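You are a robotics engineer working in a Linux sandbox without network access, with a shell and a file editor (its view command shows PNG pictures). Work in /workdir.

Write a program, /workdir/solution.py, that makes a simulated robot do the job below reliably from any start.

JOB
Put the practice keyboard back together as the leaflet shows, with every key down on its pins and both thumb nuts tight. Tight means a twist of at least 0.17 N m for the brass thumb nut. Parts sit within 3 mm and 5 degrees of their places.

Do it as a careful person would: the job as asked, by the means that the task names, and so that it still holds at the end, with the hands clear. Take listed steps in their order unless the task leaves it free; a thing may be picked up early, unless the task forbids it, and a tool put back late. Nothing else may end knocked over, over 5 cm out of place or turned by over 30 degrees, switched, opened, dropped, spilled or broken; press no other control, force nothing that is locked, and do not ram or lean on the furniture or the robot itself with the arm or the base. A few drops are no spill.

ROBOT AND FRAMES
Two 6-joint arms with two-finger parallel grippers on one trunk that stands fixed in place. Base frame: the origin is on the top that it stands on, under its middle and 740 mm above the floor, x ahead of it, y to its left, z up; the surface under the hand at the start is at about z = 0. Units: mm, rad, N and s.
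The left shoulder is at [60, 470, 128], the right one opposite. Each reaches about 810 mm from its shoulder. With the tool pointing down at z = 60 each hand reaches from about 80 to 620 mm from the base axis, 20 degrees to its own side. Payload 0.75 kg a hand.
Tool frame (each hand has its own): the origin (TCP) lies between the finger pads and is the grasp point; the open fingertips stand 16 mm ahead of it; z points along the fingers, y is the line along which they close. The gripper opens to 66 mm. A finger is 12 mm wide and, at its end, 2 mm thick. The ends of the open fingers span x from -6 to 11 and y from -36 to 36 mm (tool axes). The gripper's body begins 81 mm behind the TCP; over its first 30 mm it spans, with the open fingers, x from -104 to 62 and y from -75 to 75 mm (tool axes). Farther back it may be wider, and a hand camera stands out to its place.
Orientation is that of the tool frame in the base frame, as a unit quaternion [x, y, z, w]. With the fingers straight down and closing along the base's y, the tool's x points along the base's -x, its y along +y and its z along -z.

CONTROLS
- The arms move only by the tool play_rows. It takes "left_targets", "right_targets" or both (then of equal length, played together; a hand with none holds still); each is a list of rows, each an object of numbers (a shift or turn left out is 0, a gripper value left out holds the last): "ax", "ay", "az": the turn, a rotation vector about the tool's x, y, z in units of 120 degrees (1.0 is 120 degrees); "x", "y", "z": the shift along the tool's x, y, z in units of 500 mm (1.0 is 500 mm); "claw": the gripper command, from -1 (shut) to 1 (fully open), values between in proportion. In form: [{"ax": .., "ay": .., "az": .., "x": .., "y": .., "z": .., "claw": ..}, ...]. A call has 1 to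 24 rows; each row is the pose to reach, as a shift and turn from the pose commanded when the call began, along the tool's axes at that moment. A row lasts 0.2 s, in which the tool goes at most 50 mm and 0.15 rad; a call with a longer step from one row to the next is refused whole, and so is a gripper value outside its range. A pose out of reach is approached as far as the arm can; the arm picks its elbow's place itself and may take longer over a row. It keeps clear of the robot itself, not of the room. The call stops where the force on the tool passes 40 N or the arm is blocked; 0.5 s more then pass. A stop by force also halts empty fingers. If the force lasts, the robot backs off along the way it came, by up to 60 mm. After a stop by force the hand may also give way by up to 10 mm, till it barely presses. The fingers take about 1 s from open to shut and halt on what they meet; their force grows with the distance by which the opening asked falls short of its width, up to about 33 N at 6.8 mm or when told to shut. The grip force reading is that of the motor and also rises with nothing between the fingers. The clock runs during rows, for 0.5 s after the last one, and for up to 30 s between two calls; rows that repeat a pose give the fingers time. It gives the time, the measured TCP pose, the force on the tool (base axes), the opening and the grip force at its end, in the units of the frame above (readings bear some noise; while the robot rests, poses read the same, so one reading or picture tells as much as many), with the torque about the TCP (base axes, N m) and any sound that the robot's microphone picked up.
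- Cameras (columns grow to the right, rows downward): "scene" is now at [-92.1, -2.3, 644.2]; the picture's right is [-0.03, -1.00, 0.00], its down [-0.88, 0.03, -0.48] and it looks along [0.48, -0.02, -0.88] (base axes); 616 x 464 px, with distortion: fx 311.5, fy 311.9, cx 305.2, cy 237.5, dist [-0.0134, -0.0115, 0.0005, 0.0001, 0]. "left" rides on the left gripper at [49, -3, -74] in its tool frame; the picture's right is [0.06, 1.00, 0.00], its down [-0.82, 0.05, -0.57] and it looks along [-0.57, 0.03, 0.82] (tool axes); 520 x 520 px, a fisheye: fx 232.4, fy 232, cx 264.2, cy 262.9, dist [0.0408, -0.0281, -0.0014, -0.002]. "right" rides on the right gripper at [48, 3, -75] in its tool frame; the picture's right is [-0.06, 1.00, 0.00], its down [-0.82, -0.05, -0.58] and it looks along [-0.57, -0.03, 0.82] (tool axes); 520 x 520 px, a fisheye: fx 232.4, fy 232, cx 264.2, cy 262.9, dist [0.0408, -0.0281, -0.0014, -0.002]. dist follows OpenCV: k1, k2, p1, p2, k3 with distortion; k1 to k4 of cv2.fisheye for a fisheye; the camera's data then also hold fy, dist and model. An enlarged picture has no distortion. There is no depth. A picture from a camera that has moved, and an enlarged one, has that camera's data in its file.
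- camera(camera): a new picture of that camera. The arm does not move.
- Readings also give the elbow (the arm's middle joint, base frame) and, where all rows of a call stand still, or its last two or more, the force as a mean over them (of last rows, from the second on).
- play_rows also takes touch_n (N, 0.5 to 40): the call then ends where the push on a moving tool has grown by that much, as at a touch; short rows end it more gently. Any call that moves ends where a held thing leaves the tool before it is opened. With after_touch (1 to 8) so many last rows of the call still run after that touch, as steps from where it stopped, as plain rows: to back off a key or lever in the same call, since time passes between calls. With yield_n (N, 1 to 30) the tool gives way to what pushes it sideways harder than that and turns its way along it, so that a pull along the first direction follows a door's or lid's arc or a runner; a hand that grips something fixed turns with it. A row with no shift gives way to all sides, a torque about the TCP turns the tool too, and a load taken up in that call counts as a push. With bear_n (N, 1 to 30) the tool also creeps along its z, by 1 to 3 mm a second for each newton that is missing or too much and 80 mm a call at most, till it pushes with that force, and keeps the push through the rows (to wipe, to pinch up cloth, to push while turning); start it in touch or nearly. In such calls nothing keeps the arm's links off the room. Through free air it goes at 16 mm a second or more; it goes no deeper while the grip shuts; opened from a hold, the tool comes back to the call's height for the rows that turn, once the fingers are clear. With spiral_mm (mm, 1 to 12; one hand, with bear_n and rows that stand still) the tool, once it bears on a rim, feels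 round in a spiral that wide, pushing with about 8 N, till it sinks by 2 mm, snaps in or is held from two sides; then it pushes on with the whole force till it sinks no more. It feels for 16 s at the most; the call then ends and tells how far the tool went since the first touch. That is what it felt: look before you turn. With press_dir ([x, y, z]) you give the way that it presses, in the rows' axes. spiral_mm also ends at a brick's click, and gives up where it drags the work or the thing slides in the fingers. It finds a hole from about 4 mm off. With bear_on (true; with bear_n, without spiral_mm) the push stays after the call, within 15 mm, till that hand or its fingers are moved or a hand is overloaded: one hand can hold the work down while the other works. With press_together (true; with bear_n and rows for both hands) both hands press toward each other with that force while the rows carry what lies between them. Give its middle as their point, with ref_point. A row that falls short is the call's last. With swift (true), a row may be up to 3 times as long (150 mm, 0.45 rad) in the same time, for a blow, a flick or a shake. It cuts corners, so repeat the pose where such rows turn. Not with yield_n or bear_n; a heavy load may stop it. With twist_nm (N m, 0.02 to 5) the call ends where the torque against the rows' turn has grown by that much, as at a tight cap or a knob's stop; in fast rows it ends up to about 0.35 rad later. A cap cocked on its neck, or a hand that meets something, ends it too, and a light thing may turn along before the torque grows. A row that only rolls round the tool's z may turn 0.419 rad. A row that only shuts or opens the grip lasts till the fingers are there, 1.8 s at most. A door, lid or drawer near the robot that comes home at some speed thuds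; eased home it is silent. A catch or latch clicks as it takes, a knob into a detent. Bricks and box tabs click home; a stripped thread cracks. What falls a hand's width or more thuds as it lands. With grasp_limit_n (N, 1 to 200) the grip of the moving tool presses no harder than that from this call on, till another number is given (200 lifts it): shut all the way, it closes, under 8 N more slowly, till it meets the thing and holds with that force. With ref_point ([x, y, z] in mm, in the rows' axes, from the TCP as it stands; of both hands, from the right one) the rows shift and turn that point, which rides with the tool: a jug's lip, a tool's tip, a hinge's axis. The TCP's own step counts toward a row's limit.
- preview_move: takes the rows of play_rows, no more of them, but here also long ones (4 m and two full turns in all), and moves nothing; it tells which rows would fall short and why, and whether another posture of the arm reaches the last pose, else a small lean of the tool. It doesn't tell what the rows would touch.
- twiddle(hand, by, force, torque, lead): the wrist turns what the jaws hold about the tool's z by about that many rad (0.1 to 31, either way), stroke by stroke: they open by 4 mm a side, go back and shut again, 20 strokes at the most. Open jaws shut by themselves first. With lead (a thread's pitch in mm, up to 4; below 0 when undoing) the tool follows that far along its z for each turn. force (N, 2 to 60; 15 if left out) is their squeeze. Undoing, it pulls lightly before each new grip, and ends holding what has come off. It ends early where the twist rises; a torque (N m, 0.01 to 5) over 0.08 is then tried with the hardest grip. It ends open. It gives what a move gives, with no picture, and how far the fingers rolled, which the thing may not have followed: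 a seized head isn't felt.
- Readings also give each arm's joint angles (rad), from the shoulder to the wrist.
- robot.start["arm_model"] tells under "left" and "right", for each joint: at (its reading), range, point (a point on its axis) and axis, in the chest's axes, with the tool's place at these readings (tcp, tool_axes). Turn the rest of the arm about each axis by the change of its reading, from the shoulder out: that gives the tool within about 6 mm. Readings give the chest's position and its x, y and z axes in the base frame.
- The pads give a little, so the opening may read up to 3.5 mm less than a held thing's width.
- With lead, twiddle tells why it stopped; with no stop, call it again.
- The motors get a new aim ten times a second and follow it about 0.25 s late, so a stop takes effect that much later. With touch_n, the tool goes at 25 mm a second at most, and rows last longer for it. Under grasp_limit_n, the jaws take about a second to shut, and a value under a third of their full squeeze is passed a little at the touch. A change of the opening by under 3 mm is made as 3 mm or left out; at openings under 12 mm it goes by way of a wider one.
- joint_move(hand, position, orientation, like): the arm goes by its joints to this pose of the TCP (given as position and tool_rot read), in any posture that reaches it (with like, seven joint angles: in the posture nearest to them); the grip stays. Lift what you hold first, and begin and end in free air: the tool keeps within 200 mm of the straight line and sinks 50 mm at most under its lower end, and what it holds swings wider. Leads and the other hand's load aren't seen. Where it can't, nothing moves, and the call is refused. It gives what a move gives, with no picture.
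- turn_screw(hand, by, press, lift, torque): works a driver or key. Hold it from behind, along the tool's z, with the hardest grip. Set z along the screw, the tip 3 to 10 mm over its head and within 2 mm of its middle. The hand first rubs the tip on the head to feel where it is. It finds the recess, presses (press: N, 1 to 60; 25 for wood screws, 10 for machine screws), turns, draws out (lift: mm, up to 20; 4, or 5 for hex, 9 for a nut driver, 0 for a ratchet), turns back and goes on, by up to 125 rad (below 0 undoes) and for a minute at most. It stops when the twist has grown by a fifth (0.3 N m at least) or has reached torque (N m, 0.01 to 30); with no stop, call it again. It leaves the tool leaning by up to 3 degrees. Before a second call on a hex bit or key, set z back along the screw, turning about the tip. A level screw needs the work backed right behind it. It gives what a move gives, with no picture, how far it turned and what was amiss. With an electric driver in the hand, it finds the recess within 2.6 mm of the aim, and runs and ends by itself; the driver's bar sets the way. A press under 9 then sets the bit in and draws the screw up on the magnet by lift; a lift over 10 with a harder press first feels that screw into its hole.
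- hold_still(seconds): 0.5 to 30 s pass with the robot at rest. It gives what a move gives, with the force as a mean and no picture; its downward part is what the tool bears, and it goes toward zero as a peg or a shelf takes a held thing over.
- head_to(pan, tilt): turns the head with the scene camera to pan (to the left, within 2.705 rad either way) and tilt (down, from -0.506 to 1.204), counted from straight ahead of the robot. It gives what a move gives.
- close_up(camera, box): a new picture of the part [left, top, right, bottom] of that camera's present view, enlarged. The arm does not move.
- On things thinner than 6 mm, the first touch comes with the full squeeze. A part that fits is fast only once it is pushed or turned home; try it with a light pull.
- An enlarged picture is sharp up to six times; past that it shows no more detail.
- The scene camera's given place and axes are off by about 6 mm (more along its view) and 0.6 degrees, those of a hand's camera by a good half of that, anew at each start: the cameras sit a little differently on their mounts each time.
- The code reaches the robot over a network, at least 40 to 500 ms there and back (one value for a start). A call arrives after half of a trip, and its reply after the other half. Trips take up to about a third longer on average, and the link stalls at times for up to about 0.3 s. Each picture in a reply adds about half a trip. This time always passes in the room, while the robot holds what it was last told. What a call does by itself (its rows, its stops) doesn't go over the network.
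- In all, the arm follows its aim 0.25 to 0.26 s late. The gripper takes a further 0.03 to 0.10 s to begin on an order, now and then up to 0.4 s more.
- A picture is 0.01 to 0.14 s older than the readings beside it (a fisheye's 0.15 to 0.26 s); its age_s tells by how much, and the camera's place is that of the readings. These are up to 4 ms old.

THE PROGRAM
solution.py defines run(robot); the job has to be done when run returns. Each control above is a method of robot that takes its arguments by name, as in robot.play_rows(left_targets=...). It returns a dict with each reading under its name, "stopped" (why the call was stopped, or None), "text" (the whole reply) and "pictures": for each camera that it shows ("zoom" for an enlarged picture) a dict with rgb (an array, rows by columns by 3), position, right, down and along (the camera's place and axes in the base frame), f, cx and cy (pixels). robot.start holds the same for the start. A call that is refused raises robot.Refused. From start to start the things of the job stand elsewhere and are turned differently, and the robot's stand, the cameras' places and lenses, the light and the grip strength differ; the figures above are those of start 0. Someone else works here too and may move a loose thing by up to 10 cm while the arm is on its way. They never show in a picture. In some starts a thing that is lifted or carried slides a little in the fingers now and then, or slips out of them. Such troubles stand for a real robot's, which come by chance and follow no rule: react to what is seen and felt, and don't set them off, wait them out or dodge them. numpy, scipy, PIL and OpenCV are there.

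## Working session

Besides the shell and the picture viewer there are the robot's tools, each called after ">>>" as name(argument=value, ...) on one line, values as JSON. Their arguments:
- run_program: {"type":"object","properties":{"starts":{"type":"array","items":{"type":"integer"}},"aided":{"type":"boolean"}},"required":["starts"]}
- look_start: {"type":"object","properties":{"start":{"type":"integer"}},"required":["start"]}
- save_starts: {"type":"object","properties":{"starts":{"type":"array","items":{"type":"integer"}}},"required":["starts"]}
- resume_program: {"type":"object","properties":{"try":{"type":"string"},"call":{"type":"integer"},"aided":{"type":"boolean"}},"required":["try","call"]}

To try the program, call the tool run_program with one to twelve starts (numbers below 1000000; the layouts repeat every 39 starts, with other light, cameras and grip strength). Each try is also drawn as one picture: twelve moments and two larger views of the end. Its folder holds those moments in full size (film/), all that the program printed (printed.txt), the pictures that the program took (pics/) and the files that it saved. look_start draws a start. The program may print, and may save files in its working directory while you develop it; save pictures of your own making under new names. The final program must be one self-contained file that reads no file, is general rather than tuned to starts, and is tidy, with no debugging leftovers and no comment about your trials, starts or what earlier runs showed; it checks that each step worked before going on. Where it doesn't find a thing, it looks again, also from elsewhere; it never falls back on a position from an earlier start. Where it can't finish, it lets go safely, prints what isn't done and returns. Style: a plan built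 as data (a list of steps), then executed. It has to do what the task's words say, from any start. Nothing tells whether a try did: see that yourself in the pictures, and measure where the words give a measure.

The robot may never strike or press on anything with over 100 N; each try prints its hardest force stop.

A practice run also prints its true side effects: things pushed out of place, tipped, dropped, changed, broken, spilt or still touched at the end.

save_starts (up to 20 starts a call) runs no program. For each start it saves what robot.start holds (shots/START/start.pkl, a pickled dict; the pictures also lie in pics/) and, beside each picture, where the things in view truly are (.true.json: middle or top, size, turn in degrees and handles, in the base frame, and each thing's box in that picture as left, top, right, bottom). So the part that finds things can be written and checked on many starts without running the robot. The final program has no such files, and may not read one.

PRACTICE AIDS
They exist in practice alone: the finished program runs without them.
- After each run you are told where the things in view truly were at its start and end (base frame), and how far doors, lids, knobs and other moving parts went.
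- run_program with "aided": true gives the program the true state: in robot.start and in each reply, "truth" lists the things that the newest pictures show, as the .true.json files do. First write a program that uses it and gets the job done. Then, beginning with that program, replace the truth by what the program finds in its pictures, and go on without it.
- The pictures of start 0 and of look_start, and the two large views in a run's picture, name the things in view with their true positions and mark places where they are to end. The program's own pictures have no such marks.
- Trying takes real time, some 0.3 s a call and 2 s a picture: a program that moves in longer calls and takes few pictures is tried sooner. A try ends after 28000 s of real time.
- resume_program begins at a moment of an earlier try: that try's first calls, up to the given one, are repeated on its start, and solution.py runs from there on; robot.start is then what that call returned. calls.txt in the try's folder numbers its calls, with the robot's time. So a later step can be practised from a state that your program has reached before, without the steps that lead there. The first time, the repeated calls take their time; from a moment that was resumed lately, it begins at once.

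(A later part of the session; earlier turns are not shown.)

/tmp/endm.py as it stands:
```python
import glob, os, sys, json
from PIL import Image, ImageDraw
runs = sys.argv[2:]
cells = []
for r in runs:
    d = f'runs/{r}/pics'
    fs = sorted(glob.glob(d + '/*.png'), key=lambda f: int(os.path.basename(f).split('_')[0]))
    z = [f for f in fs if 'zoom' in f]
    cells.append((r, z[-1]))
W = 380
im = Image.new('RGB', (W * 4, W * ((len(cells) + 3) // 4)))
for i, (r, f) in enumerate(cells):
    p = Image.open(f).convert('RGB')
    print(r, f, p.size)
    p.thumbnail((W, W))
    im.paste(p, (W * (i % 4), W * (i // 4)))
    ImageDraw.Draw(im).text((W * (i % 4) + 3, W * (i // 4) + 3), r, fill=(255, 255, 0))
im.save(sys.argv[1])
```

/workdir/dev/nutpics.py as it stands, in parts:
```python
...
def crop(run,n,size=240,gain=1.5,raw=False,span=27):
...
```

View /workdir/pics/end043a.png

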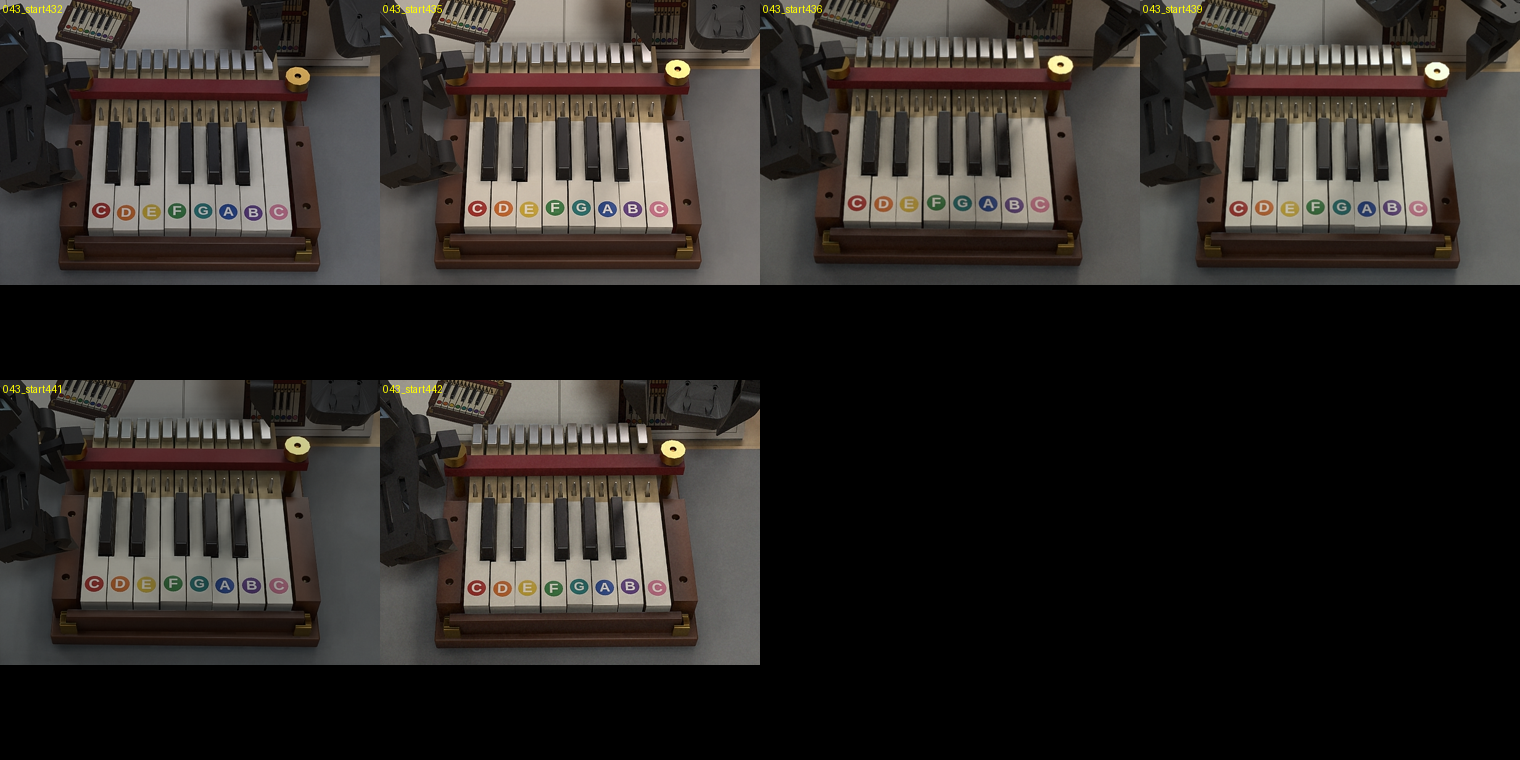

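View /workdir/pics/end043b.png

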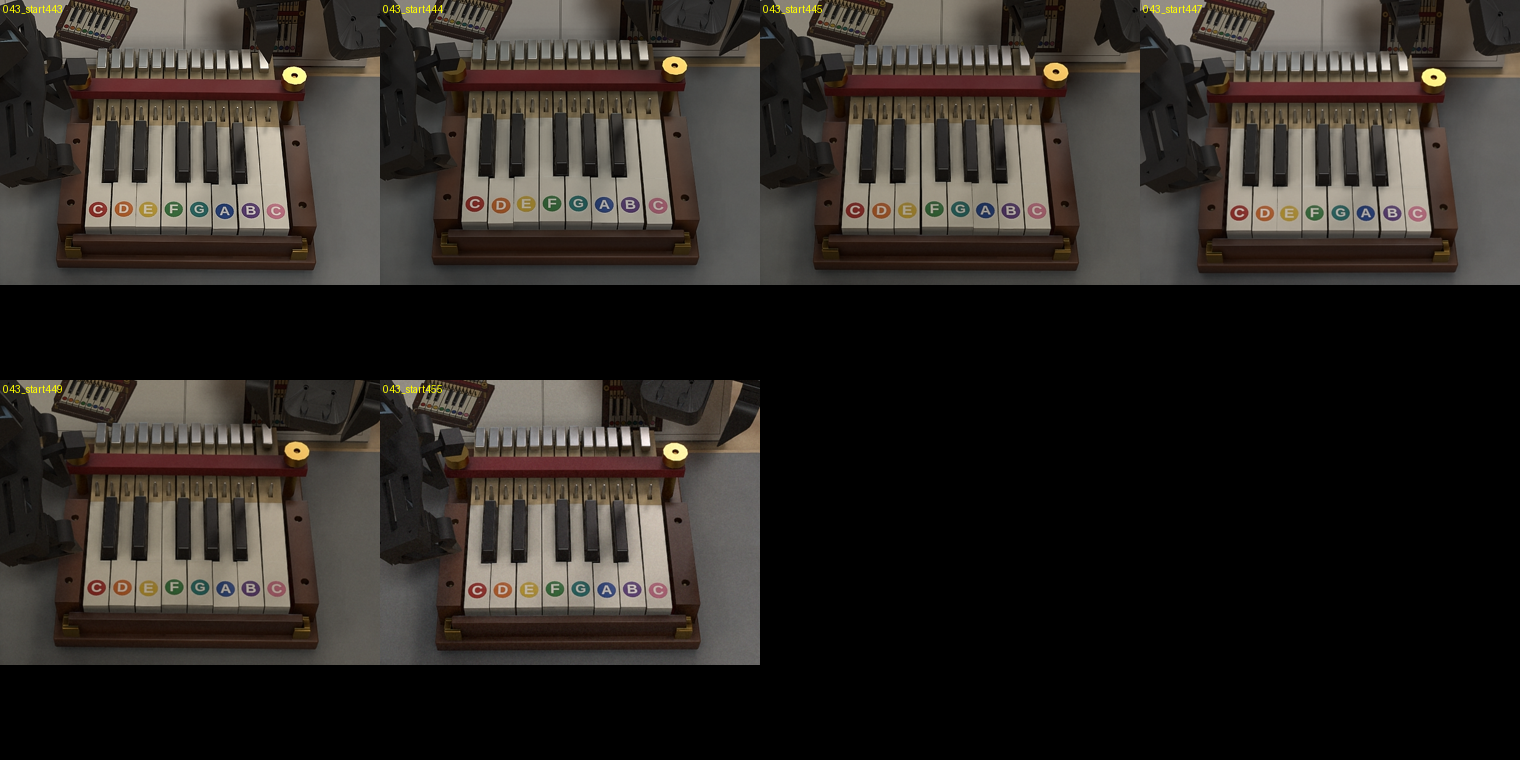

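>>> run_program(starts=[451,454,458,459,460,461,473,476,487,494,502,504])

```text
start 451: the program ran to its end; ended at 1764 s after 1012 calls; force stops 0; side effects: none; picture: runs/044_start451/film.png
truly, at the start (base frame, mm): red-dot piano key middle [431.0, 292.0, 22.0], turned 180.0 degrees; orange-dot piano key middle [485.0, -232.0, 22.0], turned 0.0 degrees; yellow-dot piano key middle [327.0, -232.0, 22.0], turned 0.0 degrees; green-dot piano key middle [480.0, 292.0, 22.0], turned 180.0 degrees; teal-dot piano key middle [336.0, 292.0, 22.0], turned 180.0 degrees; blue-dot piano key middle [379.0, -232.0, 22.0], turned 0.0 degrees; purple-dot piano key middle [392.0, 292.0, 22.0], turned 180.0 degrees; pink-dot piano key middle [433.0, -232.0, 22.0], turned 0.0 degrees; black piano key middle [290.0, 267.0, 24.0], turned 180.0 degrees; black piano key middle [247.0, 267.0, 24.0], turned 180.0 degrees; black piano key middle [137.0, 276.0, 21.0], turned -40.0 degrees; black piano key middle [282.0, -207.0, 24.0], turned 0.0 degrees; black piano key middle [182.0, -269.0, 24.0], turned -4.0 degrees; cheek block middle [411.0, 442.0, 25.0], turned 81.0 degrees; cheek block middle [425.0, -378.0, 25.0], turned -90.0 degrees; front slat middle [185.0, 30.0, 21.0], turned -90.0 degrees
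truly, at the end (base frame, mm): red-dot piano key middle [385.0, 112.0, 54.0], turned -90.0 degrees; orange-dot piano key middle [386.0, 89.0, 54.0], turned -89.0 degrees; yellow-dot piano key middle [384.0, 65.0, 54.0], turned -90.0 degrees; green-dot piano key middle [386.0, 42.0, 54.0], turned -90.0 degrees; teal-dot piano key middle [386.0, 18.0, 54.0], turned -90.0 degrees; blue-dot piano key middle [386.0, -5.0, 54.0], turned -90.0 degrees; purple-dot piano key middle [385.0, -29.0, 54.0], turned -90.0 degrees; pink-dot piano key middle [385.0, -52.0, 54.0], turned -90.0 degrees; black piano key middle [410.0, 75.0, 56.0], turned -90.0 degrees; black piano key middle [410.0, 103.0, 56.0], turned -90.0 degrees; black piano key middle [409.0, 33.0, 56.0], turned -90.0 degrees; black piano key middle [410.0, 7.0, 56.0], turned -90.0 degrees; black piano key middle [411.0, -20.0, 56.0], turned -90.0 degrees; cheek block middle [335.0, 137.0, 45.0], turned -90.0 degrees; cheek block middle [336.0, -78.0, 45.0], turned 90.0 degrees; front slat middle [266.0, 30.0, 41.0], turned -90.0 degrees
The keyboard is together and both thumb nuts are tight.

start 454: the program ran to its end; ended at 1844 s after 1049 calls; force stops 0; side effects: none; picture: runs/044_start454/film.png
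truly, at the start (base frame, mm): red-dot piano key middle [431.0, 342.0, 22.0], turned 180.0 degrees; orange-dot piano key middle [485.0, -182.0, 22.0], turned 0.0 degrees; yellow-dot piano key middle [327.0, -182.0, 22.0], turned 0.0 degrees; green-dot piano key middle [480.0, 342.0, 22.0], turned 180.0 degrees; teal-dot piano key middle [336.0, 342.0, 22.0], turned 180.0 degrees; blue-dot piano key middle [379.0, -182.0, 22.0], turned 0.0 degrees; purple-dot piano key middle [392.0, 342.0, 22.0], turned 180.0 degrees; pink-dot piano key middle [433.0, -182.0, 22.0], turned 0.0 degrees; black piano key middle [290.0, 317.0, 24.0], turned 180.0 degrees; black piano key middle [247.0, 317.0, 24.0], turned 180.0 degrees; black piano key middle [139.0, 272.0, 22.0], turned 66.0 degrees; black piano key middle [282.0, -157.0, 24.0], turned 0.0 degrees; black piano key middle [237.0, -157.0, 24.0], turned 0.0 degrees; cheek block middle [477.0, 506.0, 25.0], turned -93.0 degrees; cheek block middle [425.0, -328.0, 25.0], turned -90.0 degrees; front slat middle [172.0, -34.0, 21.0], turned 103.0 degrees
truly, at the end (base frame, mm): red-dot piano key middle [386.0, 163.0, 54.0], turned -90.0 degrees; orange-dot piano key middle [386.0, 138.0, 54.0], turned -90.0 degrees; yellow-dot piano key middle [385.0, 115.0, 54.0], turned -90.0 degrees; green-dot piano key middle [387.0, 92.0, 54.0], turned -90.0 degrees; teal-dot piano key middle [387.0, 68.0, 54.0], turned -90.0 degrees; blue-dot piano key middle [386.0, 45.0, 54.0], turned -90.0 degrees; purple-dot piano key middle [386.0, 22.0, 54.0], turned -90.0 degrees; pink-dot piano key middle [385.0, -2.0, 54.0], turned -90.0 degrees; black piano key middle [411.0, 125.0, 56.0], turned -90.0 degrees; black piano key middle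 [410.0, 153.0, 56.0], turned -90.0 degrees; black piano key middle [411.0, 84.0, 56.0], turned -90.0 degrees; black piano key middle [410.0, 57.0, 56.0], turned -90.0 degrees; black piano key middle [410.0, 30.0, 56.0], turned -90.0 degrees; cheek block middle [335.0, 187.0, 45.0], turned 90.0 degrees; cheek block middle [336.0, -27.0, 45.0], turned 90.0 degrees; front slat middle [268.0, 80.0, 41.0], turned -90.0 degrees
The keyboard is together and both thumb nuts are tight.

start 458: the program ran to its end; ended at 2081 s after 1104 calls; force stops 0; side effects: none; picture: runs/044_start458/film.png
truly, at the start (base frame, mm): red-dot piano key middle [431.0, 242.0, 22.0], turned 180.0 degrees; orange-dot piano key middle [485.0, -282.0, 22.0], turned 0.0 degrees; yellow-dot piano key middle [327.0, -282.0, 22.0], turned 0.0 degrees; green-dot piano key middle [480.0, 242.0, 22.0], turned 180.0 degrees; teal-dot piano key middle [336.0, 242.0, 22.0], turned 180.0 degrees; blue-dot piano key middle [379.0, -282.0, 22.0], turned 0.0 degrees; purple-dot piano key middle [392.0, 242.0, 22.0], turned 180.0 degrees; pink-dot piano key middle [433.0, -282.0, 22.0], turned 0.0 degrees; black piano key middle [290.0, 217.0, 24.0], turned 180.0 degrees; black piano key middle [247.0, 217.0, 24.0], turned 180.0 degrees; black piano key middle [63.0, 169.0, 16.0], turned -170.0 degrees; black piano key middle [282.0, -257.0, 24.0], turned 0.0 degrees; black piano key middle [237.0, -257.0, 24.0], turned 0.0 degrees; cheek block middle [511.0, 428.0, 23.0], turned 114.0 degrees; cheek block middle [399.0, -435.0, 25.0], turned 101.0 degrees; front slat middle [96.0, -93.0, 13.0], turned 99.0 degrees
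truly, at the end (base frame, mm): red-dot piano key middle [385.0, 62.0, 54.0], turned -90.0 degrees; orange-dot piano key middle [385.0, 39.0, 54.0], turned -90.0 degrees; yellow-dot piano key middle [386.0, 16.0, 54.0], turned -90.0 degrees; green-dot piano key middle [384.0, -9.0, 54.0], turned -90.0 degrees; teal-dot piano key middle [386.0, -32.0, 54.0], turned -90.0 degrees; blue-dot piano key middle [386.0, -56.0, 54.0], turned -90.0 degrees; purple-dot piano key middle [385.0, -79.0, 54.0], turned -90.0 degrees; pink-dot piano key middle [384.0, -102.0, 54.0], turned -90.0 degrees; black piano key middle [410.0, 24.0, 56.0], turned -90.0 degrees; black piano key middle [410.0, 53.0, 56.0], turned -90.0 degrees; black piano key middle [409.0, -70.0, 56.0], turned -90.0 degrees; black piano key middle [410.0, -43.0, 56.0], turned -90.0 degrees; black piano key middle [410.0, -17.0, 56.0], turned -90.0 degrees; cheek block middle [335.0, 87.0, 45.0], turned 90.0 degrees; cheek block middle [334.0, -127.0, 45.0], turned 90.0 degrees; front slat middle [266.0, -19.0, 41.0], turned -90.0 degrees
The keyboard is together and both thumb nuts are tight.

start 459: the program ran to its end; ended at 1906 s after 1067 calls; force stops 0; side effects: none; picture: runs/044_start459/film.png
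truly, at the start (base frame, mm): red-dot piano key middle [431.0, 292.0, 22.0], turned 180.0 degrees; orange-dot piano key middle [485.0, -232.0, 22.0], turned 0.0 degrees; yellow-dot piano key middle [327.0, -232.0, 22.0], turned 0.0 degrees; green-dot piano key middle [480.0, 292.0, 22.0], turned 180.0 degrees; teal-dot piano key middle [336.0, 292.0, 22.0], turned 180.0 degrees; blue-dot piano key middle [379.0, -232.0, 22.0], turned 0.0 degrees; purple-dot piano key middle [392.0, 292.0, 22.0], turned 180.0 degrees; pink-dot piano key middle [433.0, -232.0, 22.0], turned 0.0 degrees; black piano key middle [290.0, 267.0, 24.0], turned 180.0 degrees; black piano key middle [247.0, 267.0, 24.0], turned 180.0 degrees; black piano key middle [140.0, 257.0, 21.0], turned -149.0 degrees; black piano key middle [282.0, -207.0, 24.0], turned 0.0 degrees; black piano key middle [237.0, -207.0, 24.0], turned 0.0 degrees; cheek block middle [517.0, 440.0, 25.0], turned -85.0 degrees; cheek block middle [425.0, -378.0, 25.0], turned -90.0 degrees; front slat middle [185.0, 30.0, 21.0], turned -90.0 degrees
truly, at the end (base frame, mm): red-dot piano key middle [385.0, 112.0, 54.0], turned -90.0 degrees; orange-dot piano key middle [386.0, 88.0, 54.0], turned -90.0 degrees; yellow-dot piano key middle [386.0, 64.0, 54.0], turned -91.0 degrees; green-dot piano key middle [386.0, 41.0, 54.0], turned -90.0 degrees; teal-dot piano key middle [386.0, 18.0, 54.0], turned -90.0 degrees; blue-dot piano key middle [385.0, -6.0, 54.0], turned -91.0 degrees; purple-dot piano key middle [385.0, -30.0, 54.0], turned -90.0 degrees; pink-dot piano key middle [385.0, -53.0, 54.0], turned -91.0 degrees; black piano key middle [410.0, 74.0, 56.0], turned -90.0 degrees; black piano key middle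 [411.0, 102.0, 56.0], turned -90.0 degrees; black piano key middle [410.0, -22.0, 56.0], turned -90.0 degrees; black piano key middle [410.0, 5.0, 56.0], turned -91.0 degrees; black piano key middle [410.0, 33.0, 56.0], turned -91.0 degrees; cheek block middle [335.0, 137.0, 45.0], turned -90.0 degrees; cheek block middle [334.0, -78.0, 45.0], turned -90.0 degrees; front slat middle [267.0, 30.0, 41.0], turned 90.0 degrees
seating the black key G sharp: the right arm was stopped: stopped in row 11 (right hand): the held thing left the tool; the commanded pose is now the measured one
The keyboard is together and both thumb nuts are tight.

start 460: the program ran to its end; ended at 1993 s after 1023 calls; force stops 0; side effects: none; picture: runs/044_start460/film.png
truly, at the start (base frame, mm): red-dot piano key middle [431.0, 242.0, 22.0], turned 180.0 degrees; orange-dot piano key middle [485.0, -282.0, 22.0], turned 0.0 degrees; yellow-dot piano key middle [327.0, -282.0, 22.0], turned 0.0 degrees; green-dot piano key middle [480.0, 242.0, 22.0], turned 180.0 degrees; teal-dot piano key middle [336.0, 242.0, 22.0], turned -180.0 degrees; blue-dot piano key middle [379.0, -282.0, 22.0], turned 0.0 degrees; purple-dot piano key middle [392.0, 242.0, 22.0], turned -180.0 degrees; pink-dot piano key middle [433.0, -282.0, 22.0], turned 0.0 degrees; black piano key middle [290.0, 217.0, 24.0], turned -180.0 degrees; black piano key middle [247.0, 217.0, 24.0], turned 180.0 degrees; black piano key middle [140.0, 203.0, 21.0], turned -49.0 degrees; black piano key middle [282.0, -257.0, 24.0], turned 0.0 degrees; black piano key middle [237.0, -257.0, 24.0], turned 0.0 degrees; cheek block middle [478.0, 425.0, 24.0], turned -52.0 degrees; cheek block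 middle [425.0, -428.0, 25.0], turned -90.0 degrees; front slat middle [185.0, -20.0, 21.0], turned -90.0 degrees
truly, at the end (base frame, mm): red-dot piano key middle [385.0, 61.0, 54.0], turned -90.0 degrees; orange-dot piano key middle [385.0, 38.0, 54.0], turned -91.0 degrees; yellow-dot piano key middle [385.0, 15.0, 54.0], turned -91.0 degrees; green-dot piano key middle [386.0, -8.0, 54.0], turned -91.0 degrees; teal-dot piano key middle [385.0, -32.0, 54.0], turned -91.0 degrees; blue-dot piano key middle [384.0, -56.0, 54.0], turned -91.0 degrees; purple-dot piano key middle [383.0, -79.0, 54.0], turned -90.0 degrees; pink-dot piano key middle [383.0, -103.0, 54.0], turned -91.0 degrees; black piano key middle [410.0, 24.0, 56.0], turned -90.0 degrees; black piano key middle [411.0, 52.0, 56.0], turned -90.0 degrees; black piano key middle [410.0, -71.0, 56.0], turned -91.0 degrees; black piano key middle [409.0, -44.0, 56.0], turned -91.0 degrees; black piano key middle [410.0, -17.0, 56.0], turned -91.0 degrees; cheek block middle [336.0, 88.0, 45.0], turned -91.0 degrees; cheek block middle [334.0, -127.0, 45.0], turned 89.0 degrees; front slat middle [266.0, -18.0, 41.0], turned -91.0 degrees
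The keyboard is together and both thumb nuts are tight.

start 461: the program ran to its end; ended at 2090 s after 1087 calls; force stops 0; side effects: none; picture: runs/044_start461/film.png
truly, at the start (base frame, mm): red-dot piano key middle [431.0, 192.0, 22.0], turned 180.0 degrees; orange-dot piano key middle [485.0, -332.0, 22.0], turned 0.0 degrees; yellow-dot piano key middle [327.0, -332.0, 22.0], turned 0.0 degrees; green-dot piano key middle [480.0, 192.0, 22.0], turned 180.0 degrees; teal-dot piano key middle [336.0, 192.0, 22.0], turned 180.0 degrees; blue-dot piano key middle [379.0, -332.0, 22.0], turned 0.0 degrees; purple-dot piano key middle [392.0, 192.0, 22.0], turned 180.0 degrees; pink-dot piano key middle [433.0, -332.0, 22.0], turned 0.0 degrees; black piano key middle [290.0, 167.0, 24.0], turned 180.0 degrees; black piano key middle [247.0, 167.0, 24.0], turned 180.0 degrees; black piano key middle [175.0, 163.0, 24.0], turned -157.0 degrees; black piano key middle [282.0, -307.0, 24.0], turned 0.0 degrees; black piano key middle [237.0, -307.0, 24.0], turned 0.0 degrees; cheek block middle [425.0, 338.0, 25.0], turned -90.0 degrees; cheek block middle [425.0, -478.0, 25.0], turned -90.0 degrees; front slat middle [70.0, -167.0, 13.0], turned -135.0 degrees
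truly, at the end (base frame, mm): red-dot piano key middle [385.0, 13.0, 54.0], turned -90.0 degrees; orange-dot piano key middle [384.0, -11.0, 54.0], turned -91.0 degrees; yellow-dot piano key middle [385.0, -35.0, 54.0], turned -90.0 degrees; green-dot piano key middle [386.0, -58.0, 54.0], turned -90.0 degrees; teal-dot piano key middle [386.0, -81.0, 54.0], turned -90.0 degrees; blue-dot piano key middle [385.0, -105.0, 54.0], turned -91.0 degrees; purple-dot piano key middle [384.0, -129.0, 54.0], turned -90.0 degrees; pink-dot piano key middle [384.0, -152.0, 54.0], turned -90.0 degrees; black piano key middle [410.0, -120.0, 56.0], turned -91.0 degrees; black piano key middle [410.0, -67.0, 56.0], turned -91.0 degrees; black piano key middle [410.0, -93.0, 56.0], turned -90.0 degrees; black piano key middle [411.0, 3.0, 56.0], turned -90.0 degrees; black piano key middle [410.0, -26.0, 56.0], turned -90.0 degrees; cheek block middle [336.0, 38.0, 45.0], turned 90.0 degrees; cheek block middle [336.0, -177.0, 45.0], turned -90.0 degrees; front slat middle [267.0, -70.0, 41.0], turned 90.0 degrees
tightening the left thumb nut: the hand doesn't get to the left thumb nut
The keyboard is together and both thumb nuts are tight.

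start 473: the program ran to its end; ended at 2032 s after 1093 calls; force stops 0; side effects: none; picture: runs/044_start473/film.png
truly, at the start (base frame, mm): red-dot piano key middle [431.0, 242.0, 22.0], turned 180.0 degrees; orange-dot piano key middle [485.0, -282.0, 22.0], turned 0.0 degrees; yellow-dot piano key middle [327.0, -282.0, 22.0], turned 0.0 degrees; green-dot piano key middle [480.0, 242.0, 22.0], turned 180.0 degrees; teal-dot piano key middle [336.0, 242.0, 22.0], turned 180.0 degrees; blue-dot piano key middle [379.0, -282.0, 22.0], turned 0.0 degrees; purple-dot piano key middle [392.0, 242.0, 22.0], turned 180.0 degrees; pink-dot piano key middle [433.0, -282.0, 22.0], turned 0.0 degrees; black piano key middle [290.0, 217.0, 24.0], turned 180.0 degrees; black piano key middle [247.0, 217.0, 24.0], turned 180.0 degrees; black piano key middle [118.0, 202.0, 21.0], turned 103.0 degrees; black piano key middle [282.0, -257.0, 24.0], turned 0.0 degrees; black piano key middle [177.0, -249.0, 24.0], turned 14.0 degrees; cheek block middle [425.0, 388.0, 25.0], turned -90.0 degrees; cheek block middle [425.0, -428.0, 25.0], turned -90.0 degrees; front slat middle [185.0, -20.0, 21.0], turned -90.0 degrees
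truly, at the end (base frame, mm): red-dot piano key middle [386.0, 61.0, 54.0], turned -90.0 degrees; orange-dot piano key middle [385.0, 37.0, 54.0], turned -90.0 degrees; yellow-dot piano key middle [386.0, 13.0, 54.0], turned -90.0 degrees; green-dot piano key middle [386.0, -9.0, 54.0], turned -90.0 degrees; teal-dot piano key middle [386.0, -33.0, 54.0], turned -91.0 degrees; blue-dot piano key middle [385.0, -56.0, 54.0], turned -90.0 degrees; purple-dot piano key middle [385.0, -80.0, 54.0], turned -91.0 degrees; pink-dot piano key middle [385.0, -104.0, 54.0], turned -91.0 degrees; black piano key middle [409.0, -72.0, 56.0], turned -90.0 degrees; black piano key middle [410.0, 51.0, 56.0], turned -90.0 degrees; black piano key middle [411.0, 23.0, 56.0], turned -90.0 degrees; black piano key middle [410.0, -18.0, 56.0], turned -90.0 degrees; black piano key middle [410.0, -45.0, 56.0], turned -90.0 degrees; cheek block middle [337.0, 86.0, 45.0], turned 90.0 degrees; cheek block middle [335.0, -129.0, 45.0], turned 90.0 degrees; front slat middle [267.0, -20.0, 41.0], turned -90.0 degrees
The keyboard is together and both thumb nuts are tight.

start 476: the program ran to its end; ended at 2081 s after 1174 calls; force stops 0; side effects: none; picture: runs/044_start476/film.png
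truly, at the start (base frame, mm): red-dot piano key middle [431.0, 242.0, 22.0], turned 180.0 degrees; orange-dot piano key middle [485.0, -282.0, 22.0], turned 0.0 degrees; yellow-dot piano key middle [327.0, -282.0, 22.0], turned 0.0 degrees; green-dot piano key middle [480.0, 242.0, 22.0], turned 180.0 degrees; teal-dot piano key middle [336.0, 242.0, 22.0], turned 180.0 degrees; blue-dot piano key middle [379.0, -282.0, 22.0], turned 0.0 degrees; purple-dot piano key middle [392.0, 242.0, 22.0], turned 180.0 degrees; pink-dot piano key middle [433.0, -282.0, 22.0], turned 0.0 degrees; black piano key middle [290.0, 217.0, 24.0], turned 180.0 degrees; black piano key middle [247.0, 217.0, 24.0], turned 180.0 degrees; black piano key middle [130.0, 184.0, 21.0], turned 114.0 degrees; black piano key middle [282.0, -257.0, 24.0], turned 0.0 degrees; black piano key middle [237.0, -257.0, 24.0], turned 0.0 degrees; cheek block middle [425.0, 388.0, 25.0], turned -90.0 degrees; cheek block middle [425.0, -428.0, 25.0], turned -90.0 degrees; front slat middle [185.0, -20.0, 21.0], turned -90.0 degrees
truly, at the end (base frame, mm): red-dot piano key middle [385.0, 62.0, 54.0], turned -91.0 degrees; orange-dot piano key middle [386.0, 38.0, 54.0], turned -91.0 degrees; yellow-dot piano key middle [385.0, 14.0, 54.0], turned -91.0 degrees; green-dot piano key middle [385.0, -8.0, 54.0], turned -91.0 degrees; teal-dot piano key middle [384.0, -33.0, 54.0], turned -92.0 degrees; blue-dot piano key middle [384.0, -56.0, 54.0], turned -91.0 degrees; purple-dot piano key middle [382.0, -79.0, 54.0], turned -91.0 degrees; pink-dot piano key middle [382.0, -103.0, 54.0], turned -91.0 degrees; black piano key middle [410.0, 23.0, 56.0], turned -91.0 degrees; black piano key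 middle [407.0, -71.0, 56.0], turned -91.0 degrees; black piano key middle [409.0, 52.0, 56.0], turned -91.0 degrees; black piano key middle [408.0, -45.0, 56.0], turned -91.0 degrees; black piano key middle [408.0, -18.0, 56.0], turned -91.0 degrees; cheek block middle [336.0, 88.0, 45.0], turned 89.0 degrees; cheek block middle [332.0, -126.0, 45.0], turned -91.0 degrees; front slat middle [265.0, -18.0, 41.0], turned 89.0 degrees
seating the white key B: the left arm was stopped: stopped in row 7 (left hand): the held thing left the tool; the commanded pose is now the measured one
tightening the right thumb nut: the fingers lost the right thumb nut
The keyboard is together and both thumb nuts are tight.

start 487: the program ran to its end; ended at 1936 s after 1113 calls; force stops 0; side effects: none; picture: runs/044_start487/film.png
truly, at the start (base frame, mm): red-dot piano key middle [431.0, 242.0, 22.0], turned 180.0 degrees; orange-dot piano key middle [485.0, -282.0, 22.0], turned 0.0 degrees; yellow-dot piano key middle [327.0, -282.0, 22.0], turned 0.0 degrees; green-dot piano key middle [480.0, 242.0, 22.0], turned 180.0 degrees; teal-dot piano key middle [336.0, 242.0, 22.0], turned 180.0 degrees; blue-dot piano key middle [379.0, -282.0, 22.0], turned 0.0 degrees; purple-dot piano key middle [392.0, 242.0, 22.0], turned 180.0 degrees; pink-dot piano key middle [433.0, -282.0, 22.0], turned 0.0 degrees; black piano key middle [290.0, 217.0, 24.0], turned 180.0 degrees; black piano key middle [247.0, 217.0, 24.0], turned 180.0 degrees; black piano key middle [132.0, 224.0, 21.0], turned 44.0 degrees; black piano key middle [282.0, -257.0, 24.0], turned 0.0 degrees; black piano key middle [237.0, -257.0, 24.0], turned 0.0 degrees; cheek block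 middle [465.0, 398.0, 25.0], turned 82.0 degrees; cheek block middle [548.0, -405.0, 11.0], turned 171.0 degrees; front slat middle [185.0, -20.0, 21.0], turned -90.0 degrees
truly, at the end (base frame, mm): red-dot piano key middle [385.0, 62.0, 54.0], turned -90.0 degrees; orange-dot piano key middle [385.0, 38.0, 54.0], turned -90.0 degrees; yellow-dot piano key middle [384.0, 14.0, 54.0], turned -90.0 degrees; green-dot piano key middle [386.0, -9.0, 54.0], turned -90.0 degrees; teal-dot piano key middle [386.0, -32.0, 54.0], turned -90.0 degrees; blue-dot piano key middle [384.0, -56.0, 54.0], turned -90.0 degrees; purple-dot piano key middle [384.0, -79.0, 54.0], turned -90.0 degrees; pink-dot piano key middle [384.0, -103.0, 54.0], turned -90.0 degrees; black piano key middle [410.0, 24.0, 56.0], turned -90.0 degrees; black piano key middle [410.0, 51.0, 56.0], turned -90.0 degrees; black piano key middle [408.0, -72.0, 56.0], turned -91.0 degrees; black piano key middle [410.0, -17.0, 56.0], turned -90.0 degrees; black piano key middle [409.0, -45.0, 56.0], turned -90.0 degrees; cheek block middle [336.0, 86.0, 45.0], turned -91.0 degrees; cheek block middle [334.0, -128.0, 45.0], turned 90.0 degrees; front slat middle [267.0, -21.0, 41.0], turned 90.0 degrees
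seating the white key A: the white key A stuck on the way down
The keyboard is together and both thumb nuts are tight.

start 494: the program ran to its end; ended at 2023 s after 1156 calls; force stops 0; side effects: none; picture: runs/044_start494/film.png
truly, at the start (base frame, mm): red-dot piano key middle [431.0, 242.0, 22.0], turned 180.0 degrees; orange-dot piano key middle [485.0, -282.0, 22.0], turned 0.0 degrees; yellow-dot piano key middle [327.0, -282.0, 22.0], turned 0.0 degrees; green-dot piano key middle [480.0, 242.0, 22.0], turned 180.0 degrees; teal-dot piano key middle [336.0, 242.0, 22.0], turned 180.0 degrees; blue-dot piano key middle [379.0, -282.0, 22.0], turned 0.0 degrees; purple-dot piano key middle [392.0, 242.0, 22.0], turned 180.0 degrees; pink-dot piano key middle [433.0, -282.0, 22.0], turned 0.0 degrees; black piano key middle [290.0, 217.0, 24.0], turned 180.0 degrees; black piano key middle [247.0, 217.0, 24.0], turned 180.0 degrees; black piano key middle [111.0, 181.0, 20.0], turned -101.0 degrees; black piano key middle [282.0, -257.0, 24.0], turned 0.0 degrees; black piano key middle [225.0, -318.0, 24.0], turned 6.0 degrees; cheek block middle [547.0, 376.0, 11.0], turned 159.0 degrees; cheek block middle [425.0, -428.0, 25.0], turned -90.0 degrees; front slat middle [143.0, -197.0, 20.0], turned -2.0 degrees
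truly, at the end (base frame, mm): red-dot piano key middle [385.0, 62.0, 54.0], turned -90.0 degrees; orange-dot piano key middle [385.0, 38.0, 54.0], turned -91.0 degrees; yellow-dot piano key middle [384.0, 14.0, 54.0], turned -91.0 degrees; green-dot piano key middle [386.0, -9.0, 54.0], turned -90.0 degrees; teal-dot piano key middle [386.0, -32.0, 54.0], turned -90.0 degrees; blue-dot piano key middle [385.0, -56.0, 54.0], turned -90.0 degrees; purple-dot piano key middle [385.0, -79.0, 54.0], turned -91.0 degrees; pink-dot piano key middle [384.0, -103.0, 54.0], turned -91.0 degrees; black piano key middle [411.0, 23.0, 56.0], turned -90.0 degrees; black piano key middle [409.0, 51.0, 56.0], turned -91.0 degrees; black piano key middle [409.0, -71.0, 56.0], turned -90.0 degrees; black piano key middle [410.0, -17.0, 56.0], turned -90.0 degrees; black piano key middle [409.0, -44.0, 56.0], turned -91.0 degrees; cheek block middle [335.0, -127.0, 45.0], turned -90.0 degrees; cheek block middle [336.0, 87.0, 45.0], turned -90.0 degrees; front slat middle [266.0, -20.0, 41.0], turned -90.0 degrees
seating the white key B: the left arm was stopped: stopped in row 18 (left hand): the held thing left the tool; the commanded pose is now the measured one
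The keyboard is together and both thumb nuts are tight.

start 502: the program ran to its end; ended at 1778 s after 1012 calls; force stops 0; side effects: none; picture: runs/044_start502/film.png
truly, at the start (base frame, mm): red-dot piano key middle [431.0, 242.0, 22.0], turned 180.0 degrees; orange-dot piano key middle [485.0, -282.0, 22.0], turned 0.0 degrees; yellow-dot piano key middle [327.0, -282.0, 22.0], turned 0.0 degrees; green-dot piano key middle [480.0, 242.0, 22.0], turned 180.0 degrees; teal-dot piano key middle [336.0, 242.0, 22.0], turned 180.0 degrees; blue-dot piano key middle [379.0, -282.0, 22.0], turned 0.0 degrees; purple-dot piano key middle [392.0, 242.0, 22.0], turned 180.0 degrees; pink-dot piano key middle [433.0, -282.0, 22.0], turned 0.0 degrees; black piano key middle [290.0, 217.0, 24.0], turned 180.0 degrees; black piano key middle [247.0, 217.0, 24.0], turned 180.0 degrees; black piano key middle [136.0, 251.0, 21.0], turned 145.0 degrees; black piano key middle [282.0, -257.0, 24.0], turned 0.0 degrees; black piano key middle [237.0, -257.0, 24.0], turned 0.0 degrees; cheek block middle [453.0, 432.0, 23.0], turned 39.0 degrees; cheek block middle [425.0, -428.0, 25.0], turned -90.0 degrees; front slat middle [185.0, -20.0, 21.0], turned -90.0 degrees
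truly, at the end (base frame, mm): red-dot piano key middle [384.0, 62.0, 54.0], turned -90.0 degrees; orange-dot piano key middle [384.0, 39.0, 54.0], turned -90.0 degrees; yellow-dot piano key middle [385.0, 15.0, 54.0], turned -90.0 degrees; green-dot piano key middle [386.0, -8.0, 54.0], turned -90.0 degrees; teal-dot piano key middle [386.0, -31.0, 54.0], turned -90.0 degrees; blue-dot piano key middle [384.0, -55.0, 54.0], turned -89.0 degrees; purple-dot piano key middle [385.0, -78.0, 54.0], turned -90.0 degrees; pink-dot piano key middle [384.0, -102.0, 54.0], turned -90.0 degrees; black piano key middle [410.0, 24.0, 56.0], turned -90.0 degrees; black piano key middle [410.0, 53.0, 56.0], turned -90.0 degrees; black piano key middle [408.0, -71.0, 56.0], turned -90.0 degrees; black piano key middle [410.0, -16.0, 56.0], turned -90.0 degrees; black piano key middle [410.0, -43.0, 56.0], turned -90.0 degrees; cheek block middle [335.0, 87.0, 45.0], turned -90.0 degrees; cheek block middle [335.0, -128.0, 45.0], turned -90.0 degrees; front slat middle [267.0, -21.0, 41.0], turned -90.0 degrees
The keyboard is together and both thumb nuts are tight.

start 504: the program ran to its end; ended at 2371 s after 1324 calls; force stops 0; side effects: none; picture: runs/044_start504/film.png
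truly, at the start (base frame, mm): red-dot piano key middle [431.0, 342.0, 22.0], turned 180.0 degrees; orange-dot piano key middle [485.0, -182.0, 22.0], turned 0.0 degrees; yellow-dot piano key middle [327.0, -182.0, 22.0], turned 0.0 degrees; green-dot piano key middle [480.0, 342.0, 22.0], turned 180.0 degrees; teal-dot piano key middle [336.0, 342.0, 22.0], turned -180.0 degrees; blue-dot piano key middle [379.0, -182.0, 22.0], turned 0.0 degrees; purple-dot piano key middle [392.0, 342.0, 22.0], turned -180.0 degrees; pink-dot piano key middle [433.0, -182.0, 22.0], turned 0.0 degrees; black piano key middle [290.0, 317.0, 24.0], turned -180.0 degrees; black piano key middle [247.0, 317.0, 24.0], turned 180.0 degrees; black piano key middle [35.0, 251.0, 16.0], turned 24.0 degrees; black piano key middle [282.0, -157.0, 24.0], turned 0.0 degrees; black piano key middle [237.0, -157.0, 24.0], turned 0.0 degrees; cheek block middle [440.0, 525.0, 24.0], turned -33.0 degrees; cheek block middle [528.0, -340.0, 24.0], turned 64.0 degrees; front slat middle [185.0, 80.0, 21.0], turned -90.0 degrees
truly, at the end (base frame, mm): red-dot piano key middle [385.0, 162.0, 54.0], turned -90.0 degrees; orange-dot piano key middle [385.0, 139.0, 54.0], turned -90.0 degrees; yellow-dot piano key middle [386.0, 114.0, 54.0], turned -90.0 degrees; green-dot piano key middle [386.0, 91.0, 54.0], turned -90.0 degrees; teal-dot piano key middle [386.0, 68.0, 54.0], turned -90.0 degrees; blue-dot piano key middle [386.0, 45.0, 54.0], turned -90.0 degrees; purple-dot piano key middle [384.0, 21.0, 54.0], turned -90.0 degrees; pink-dot piano key middle [384.0, -3.0, 54.0], turned -91.0 degrees; black piano key middle [410.0, 82.0, 56.0], turned -90.0 degrees; black piano key middle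 [410.0, 124.0, 56.0], turned -90.0 degrees; black piano key middle [409.0, 152.0, 56.0], turned -90.0 degrees; black piano key middle [409.0, 29.0, 56.0], turned -90.0 degrees; black piano key middle [410.0, 56.0, 56.0], turned -90.0 degrees; cheek block middle [335.0, 187.0, 45.0], turned 90.0 degrees; cheek block middle [336.0, -28.0, 45.0], turned 90.0 degrees; front slat middle [267.0, 81.0, 41.0], turned 90.0 degrees
tightening the right thumb nut: the hand doesn't get to the right thumb nut
tightening the right thumb nut: the hand doesn't get to the right thumb nut
tightening the right thumb nut: the hand doesn't get to the right thumb nut
tightening the right thumb nut: the hand doesn't get to the right thumb nut
The keyboard is together and both thumb nuts are tight.
```

```bash
cd /workdir; cmp solution.py solution_final_043.py && echo same; cmp solution.py runs/044_start504/solution.py && echo same2; python /tmp/endm.py pics/end044.png $(ls runs | grep ^044_) >/dev/null; cat runs/044_start504/printed.txt; head -3 runs/044_start504/calls.txt; tail -330 runs/044_start504/calls.txt | cut -c1-150 | head -5
```

```text
same
same2
tightening the right thumb nut: the hand doesn't get to the right thumb nut
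tightening the right thumb nut: the hand doesn't get to the right thumb nut
tightening the right thumb nut: the hand doesn't get to the right thumb nut
tightening the right thumb nut: the hand doesn't get to the right thumb nut
The keyboard is together and both thumb nuts are tight.
1 2.3 s play_rows
2 4.6 s play_rows
3 5.9 s head_to
995 1851.1 s play_rows
996 1852.8 s play_rows
997 1854.7 s play_rows
998 1856.8 s play_rows
999 1857.7 s play_rows
```

View /workdir/pics/end044.png

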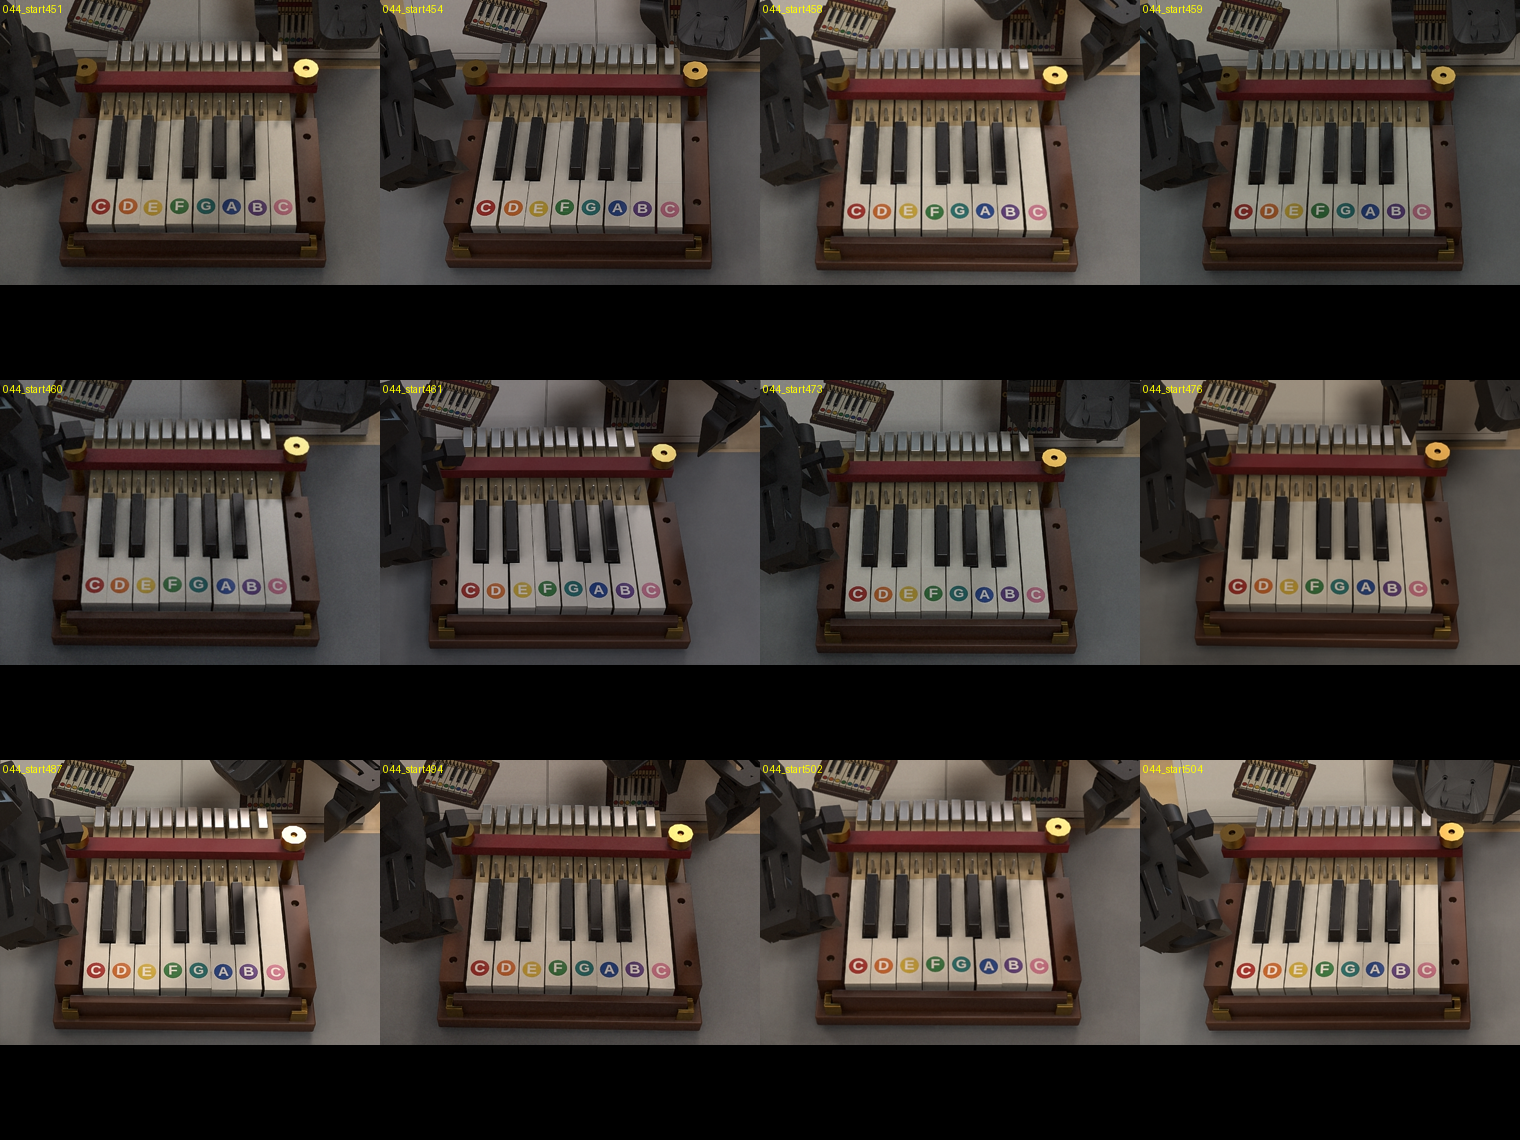

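```bash
cd /workdir; ls -t dev | head -12; diff <(cat runs/040_start317/solution.py) solution_final_037.py | grep '^<' | tail -70; cat runs/040_start317/printed.txt | head -60; tail -12 runs/044_start504/calls.txt; python -c "
from PIL import Image; import glob
im=Image.new('RGB',(1200,500))
for i,r in enumerate(('461','504')):
    f=sorted(glob.glob('runs/044_start%s/film/*'%r))[-1]
    im.paste(Image.open(f).convert('RGB').crop((230,120,410,270)).resize((600,500),Image.LANCZOS),(600*i,0))
im.save('pics/end044_last.png')"
```

```text
outl3.py
debug.py
outl2.py
outl.py
nutset.py
t416.py
knee_test.py
undo_test.py
nutdrop.py
routes.py
off.py
prev.py
<     r = robot.start
<     side = min(('left', 'right'), key=lambda s: abs(r[s + '_finger_gap'] - 20) + (100 if r[s + '_grasp_force'] < 10 else 0))
<     q0 = r[side + '_joint angles'][6]
<     print(side, 'tool', r[side + '_tool_rot'], 'q', r[side + '_joint angles'])
<     def roll(a):
<         p = robot.play_rows(**{side + '_targets': [{'az': a / np.radians(120)}, {'az': a / np.radians(120)}]})
<         return p[side + '_wrist_torque'][2], round(p[side + '_joint angles'][6] - q0, 3), p[side + '_finger_gap'], p[side + '_grasp_force']
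<     def series(name, a, n):
<         out = [roll(a) for _ in range(n)]
<         print(name, ' '.join(f'{t:.2f}@{q:.3f}' for t, q, g, f in out), 'gap', out[0][2], out[-1][2], 'grip', out[0][3], out[-1][3])
<     series('tighten', 0.01, 22)
<     series('undo', -0.02, 32)
<     series('tighten', 0.02, 34)
<     series('undo', -0.02, 12)
<     robot.play_rows(**{side + '_targets': [{'claw': 0.2}] * 4})
<     series('free undo', -0.02, 8)
<     series('free tighten', 0.02, 10)
left tool [0.71, -0.704, -0.01, -0.02] q [0.81, 0.696, 0.0, 0.942, -0.038, 1.522, 2.391]
tighten 0.13@0.007 0.32@-0.005 0.29@-0.010 0.33@-0.024 0.30@-0.030 0.29@-0.042 0.31@-0.047 0.34@-0.061 0.36@-0.073 0.30@-0.078 0.35@-0.091 0.39@-0.099 0.40@-0.112 0.42@-0.122 0.24@-0.127 0.32@-0.141 0.32@-0.147 0.36@-0.159 0.37@-0.173 0.29@-0.176 0.32@-0.192 0.32@-0.197 gap 21.8 22.2 grip 30.4 32.1
undo 0.06@-0.197 0.08@-0.181 0.01@-0.157 0.03@-0.141 -0.05@-0.122 -0.04@-0.099 -0.06@-0.084 -0.07@-0.063 -0.10@-0.045 -0.17@-0.028 -0.21@-0.009 -0.25@0.012 -0.29@0.033 -0.28@0.051 -0.32@0.073 -0.32@0.087 -0.27@0.110 -0.36@0.131 -0.28@0.147 -0.28@0.175 -0.34@0.192 -0.27@0.211 -0.25@0.234 -0.27@0.253 -0.22@0.274 -0.24@0.295 -0.20@0.311 -0.24@0.337 -0.17@0.354 -0.17@0.377 -0.13@0.393 -0.17@0.421 gap 22.2 21.4 grip 31.7 29.5
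tighten 0.02@0.412 0.08@0.391 0.13@0.375 0.17@0.354 0.18@0.333 0.17@0.314 0.20@0.293 0.23@0.274 0.20@0.255 0.22@0.234 0.30@0.217 0.22@0.199 0.32@0.178 0.27@0.161 0.31@0.136 0.27@0.117 0.33@0.100 0.38@0.077 0.33@0.061 0.33@0.037 0.29@0.023 0.31@-0.002 0.32@-0.017 0.35@-0.042 0.28@-0.059 0.36@-0.077 0.37@-0.103 0.33@-0.119 0.37@-0.143 0.32@-0.159 0.35@-0.178 0.35@-0.197 0.31@-0.218 0.35@-0.239 gap 21.4 22.2 grip 28.9 31.1
undo -0.03@-0.239 0.00@-0.220 -0.07@-0.201 -0.08@-0.181 -0.07@-0.160 -0.07@-0.145 -0.09@-0.120 -0.07@-0.103 -0.13@-0.078 -0.13@-0.064 -0.16@-0.038 -0.13@-0.024 gap 22.2 21.4 grip 31.4 28.5
free undo -0.07@0.002 -0.05@0.021 -0.04@0.040 -0.05@0.058 -0.07@0.077 -0.07@0.103 -0.09@0.122 -0.04@0.140 gap 39.4 39.4 grip 0.0 0.1
free tighten 0.04@0.133 0.08@0.110 0.09@0.089 0.07@0.073 0.06@0.047 0.07@0.032 0.08@0.012 0.05@-0.010 0.07@-0.028 0.05@-0.052 gap 39.4 39.4 grip 0.0 0.1
1313 2345.8 s play_rows
1314 2346.7 s play_rows
1315 2348.2 s play_rows
1316 2349.9 s play_rows
1317 2352.2 s play_rows
1318 2354.8 s play_rows
1319 2356.9 s play_rows
1320 2357.1 s camera
1321 2357.8 s close_up
1322 2363.4 s play_rows
1323 2368.9 s play_rows
1324 2370.7 s play_rows
```

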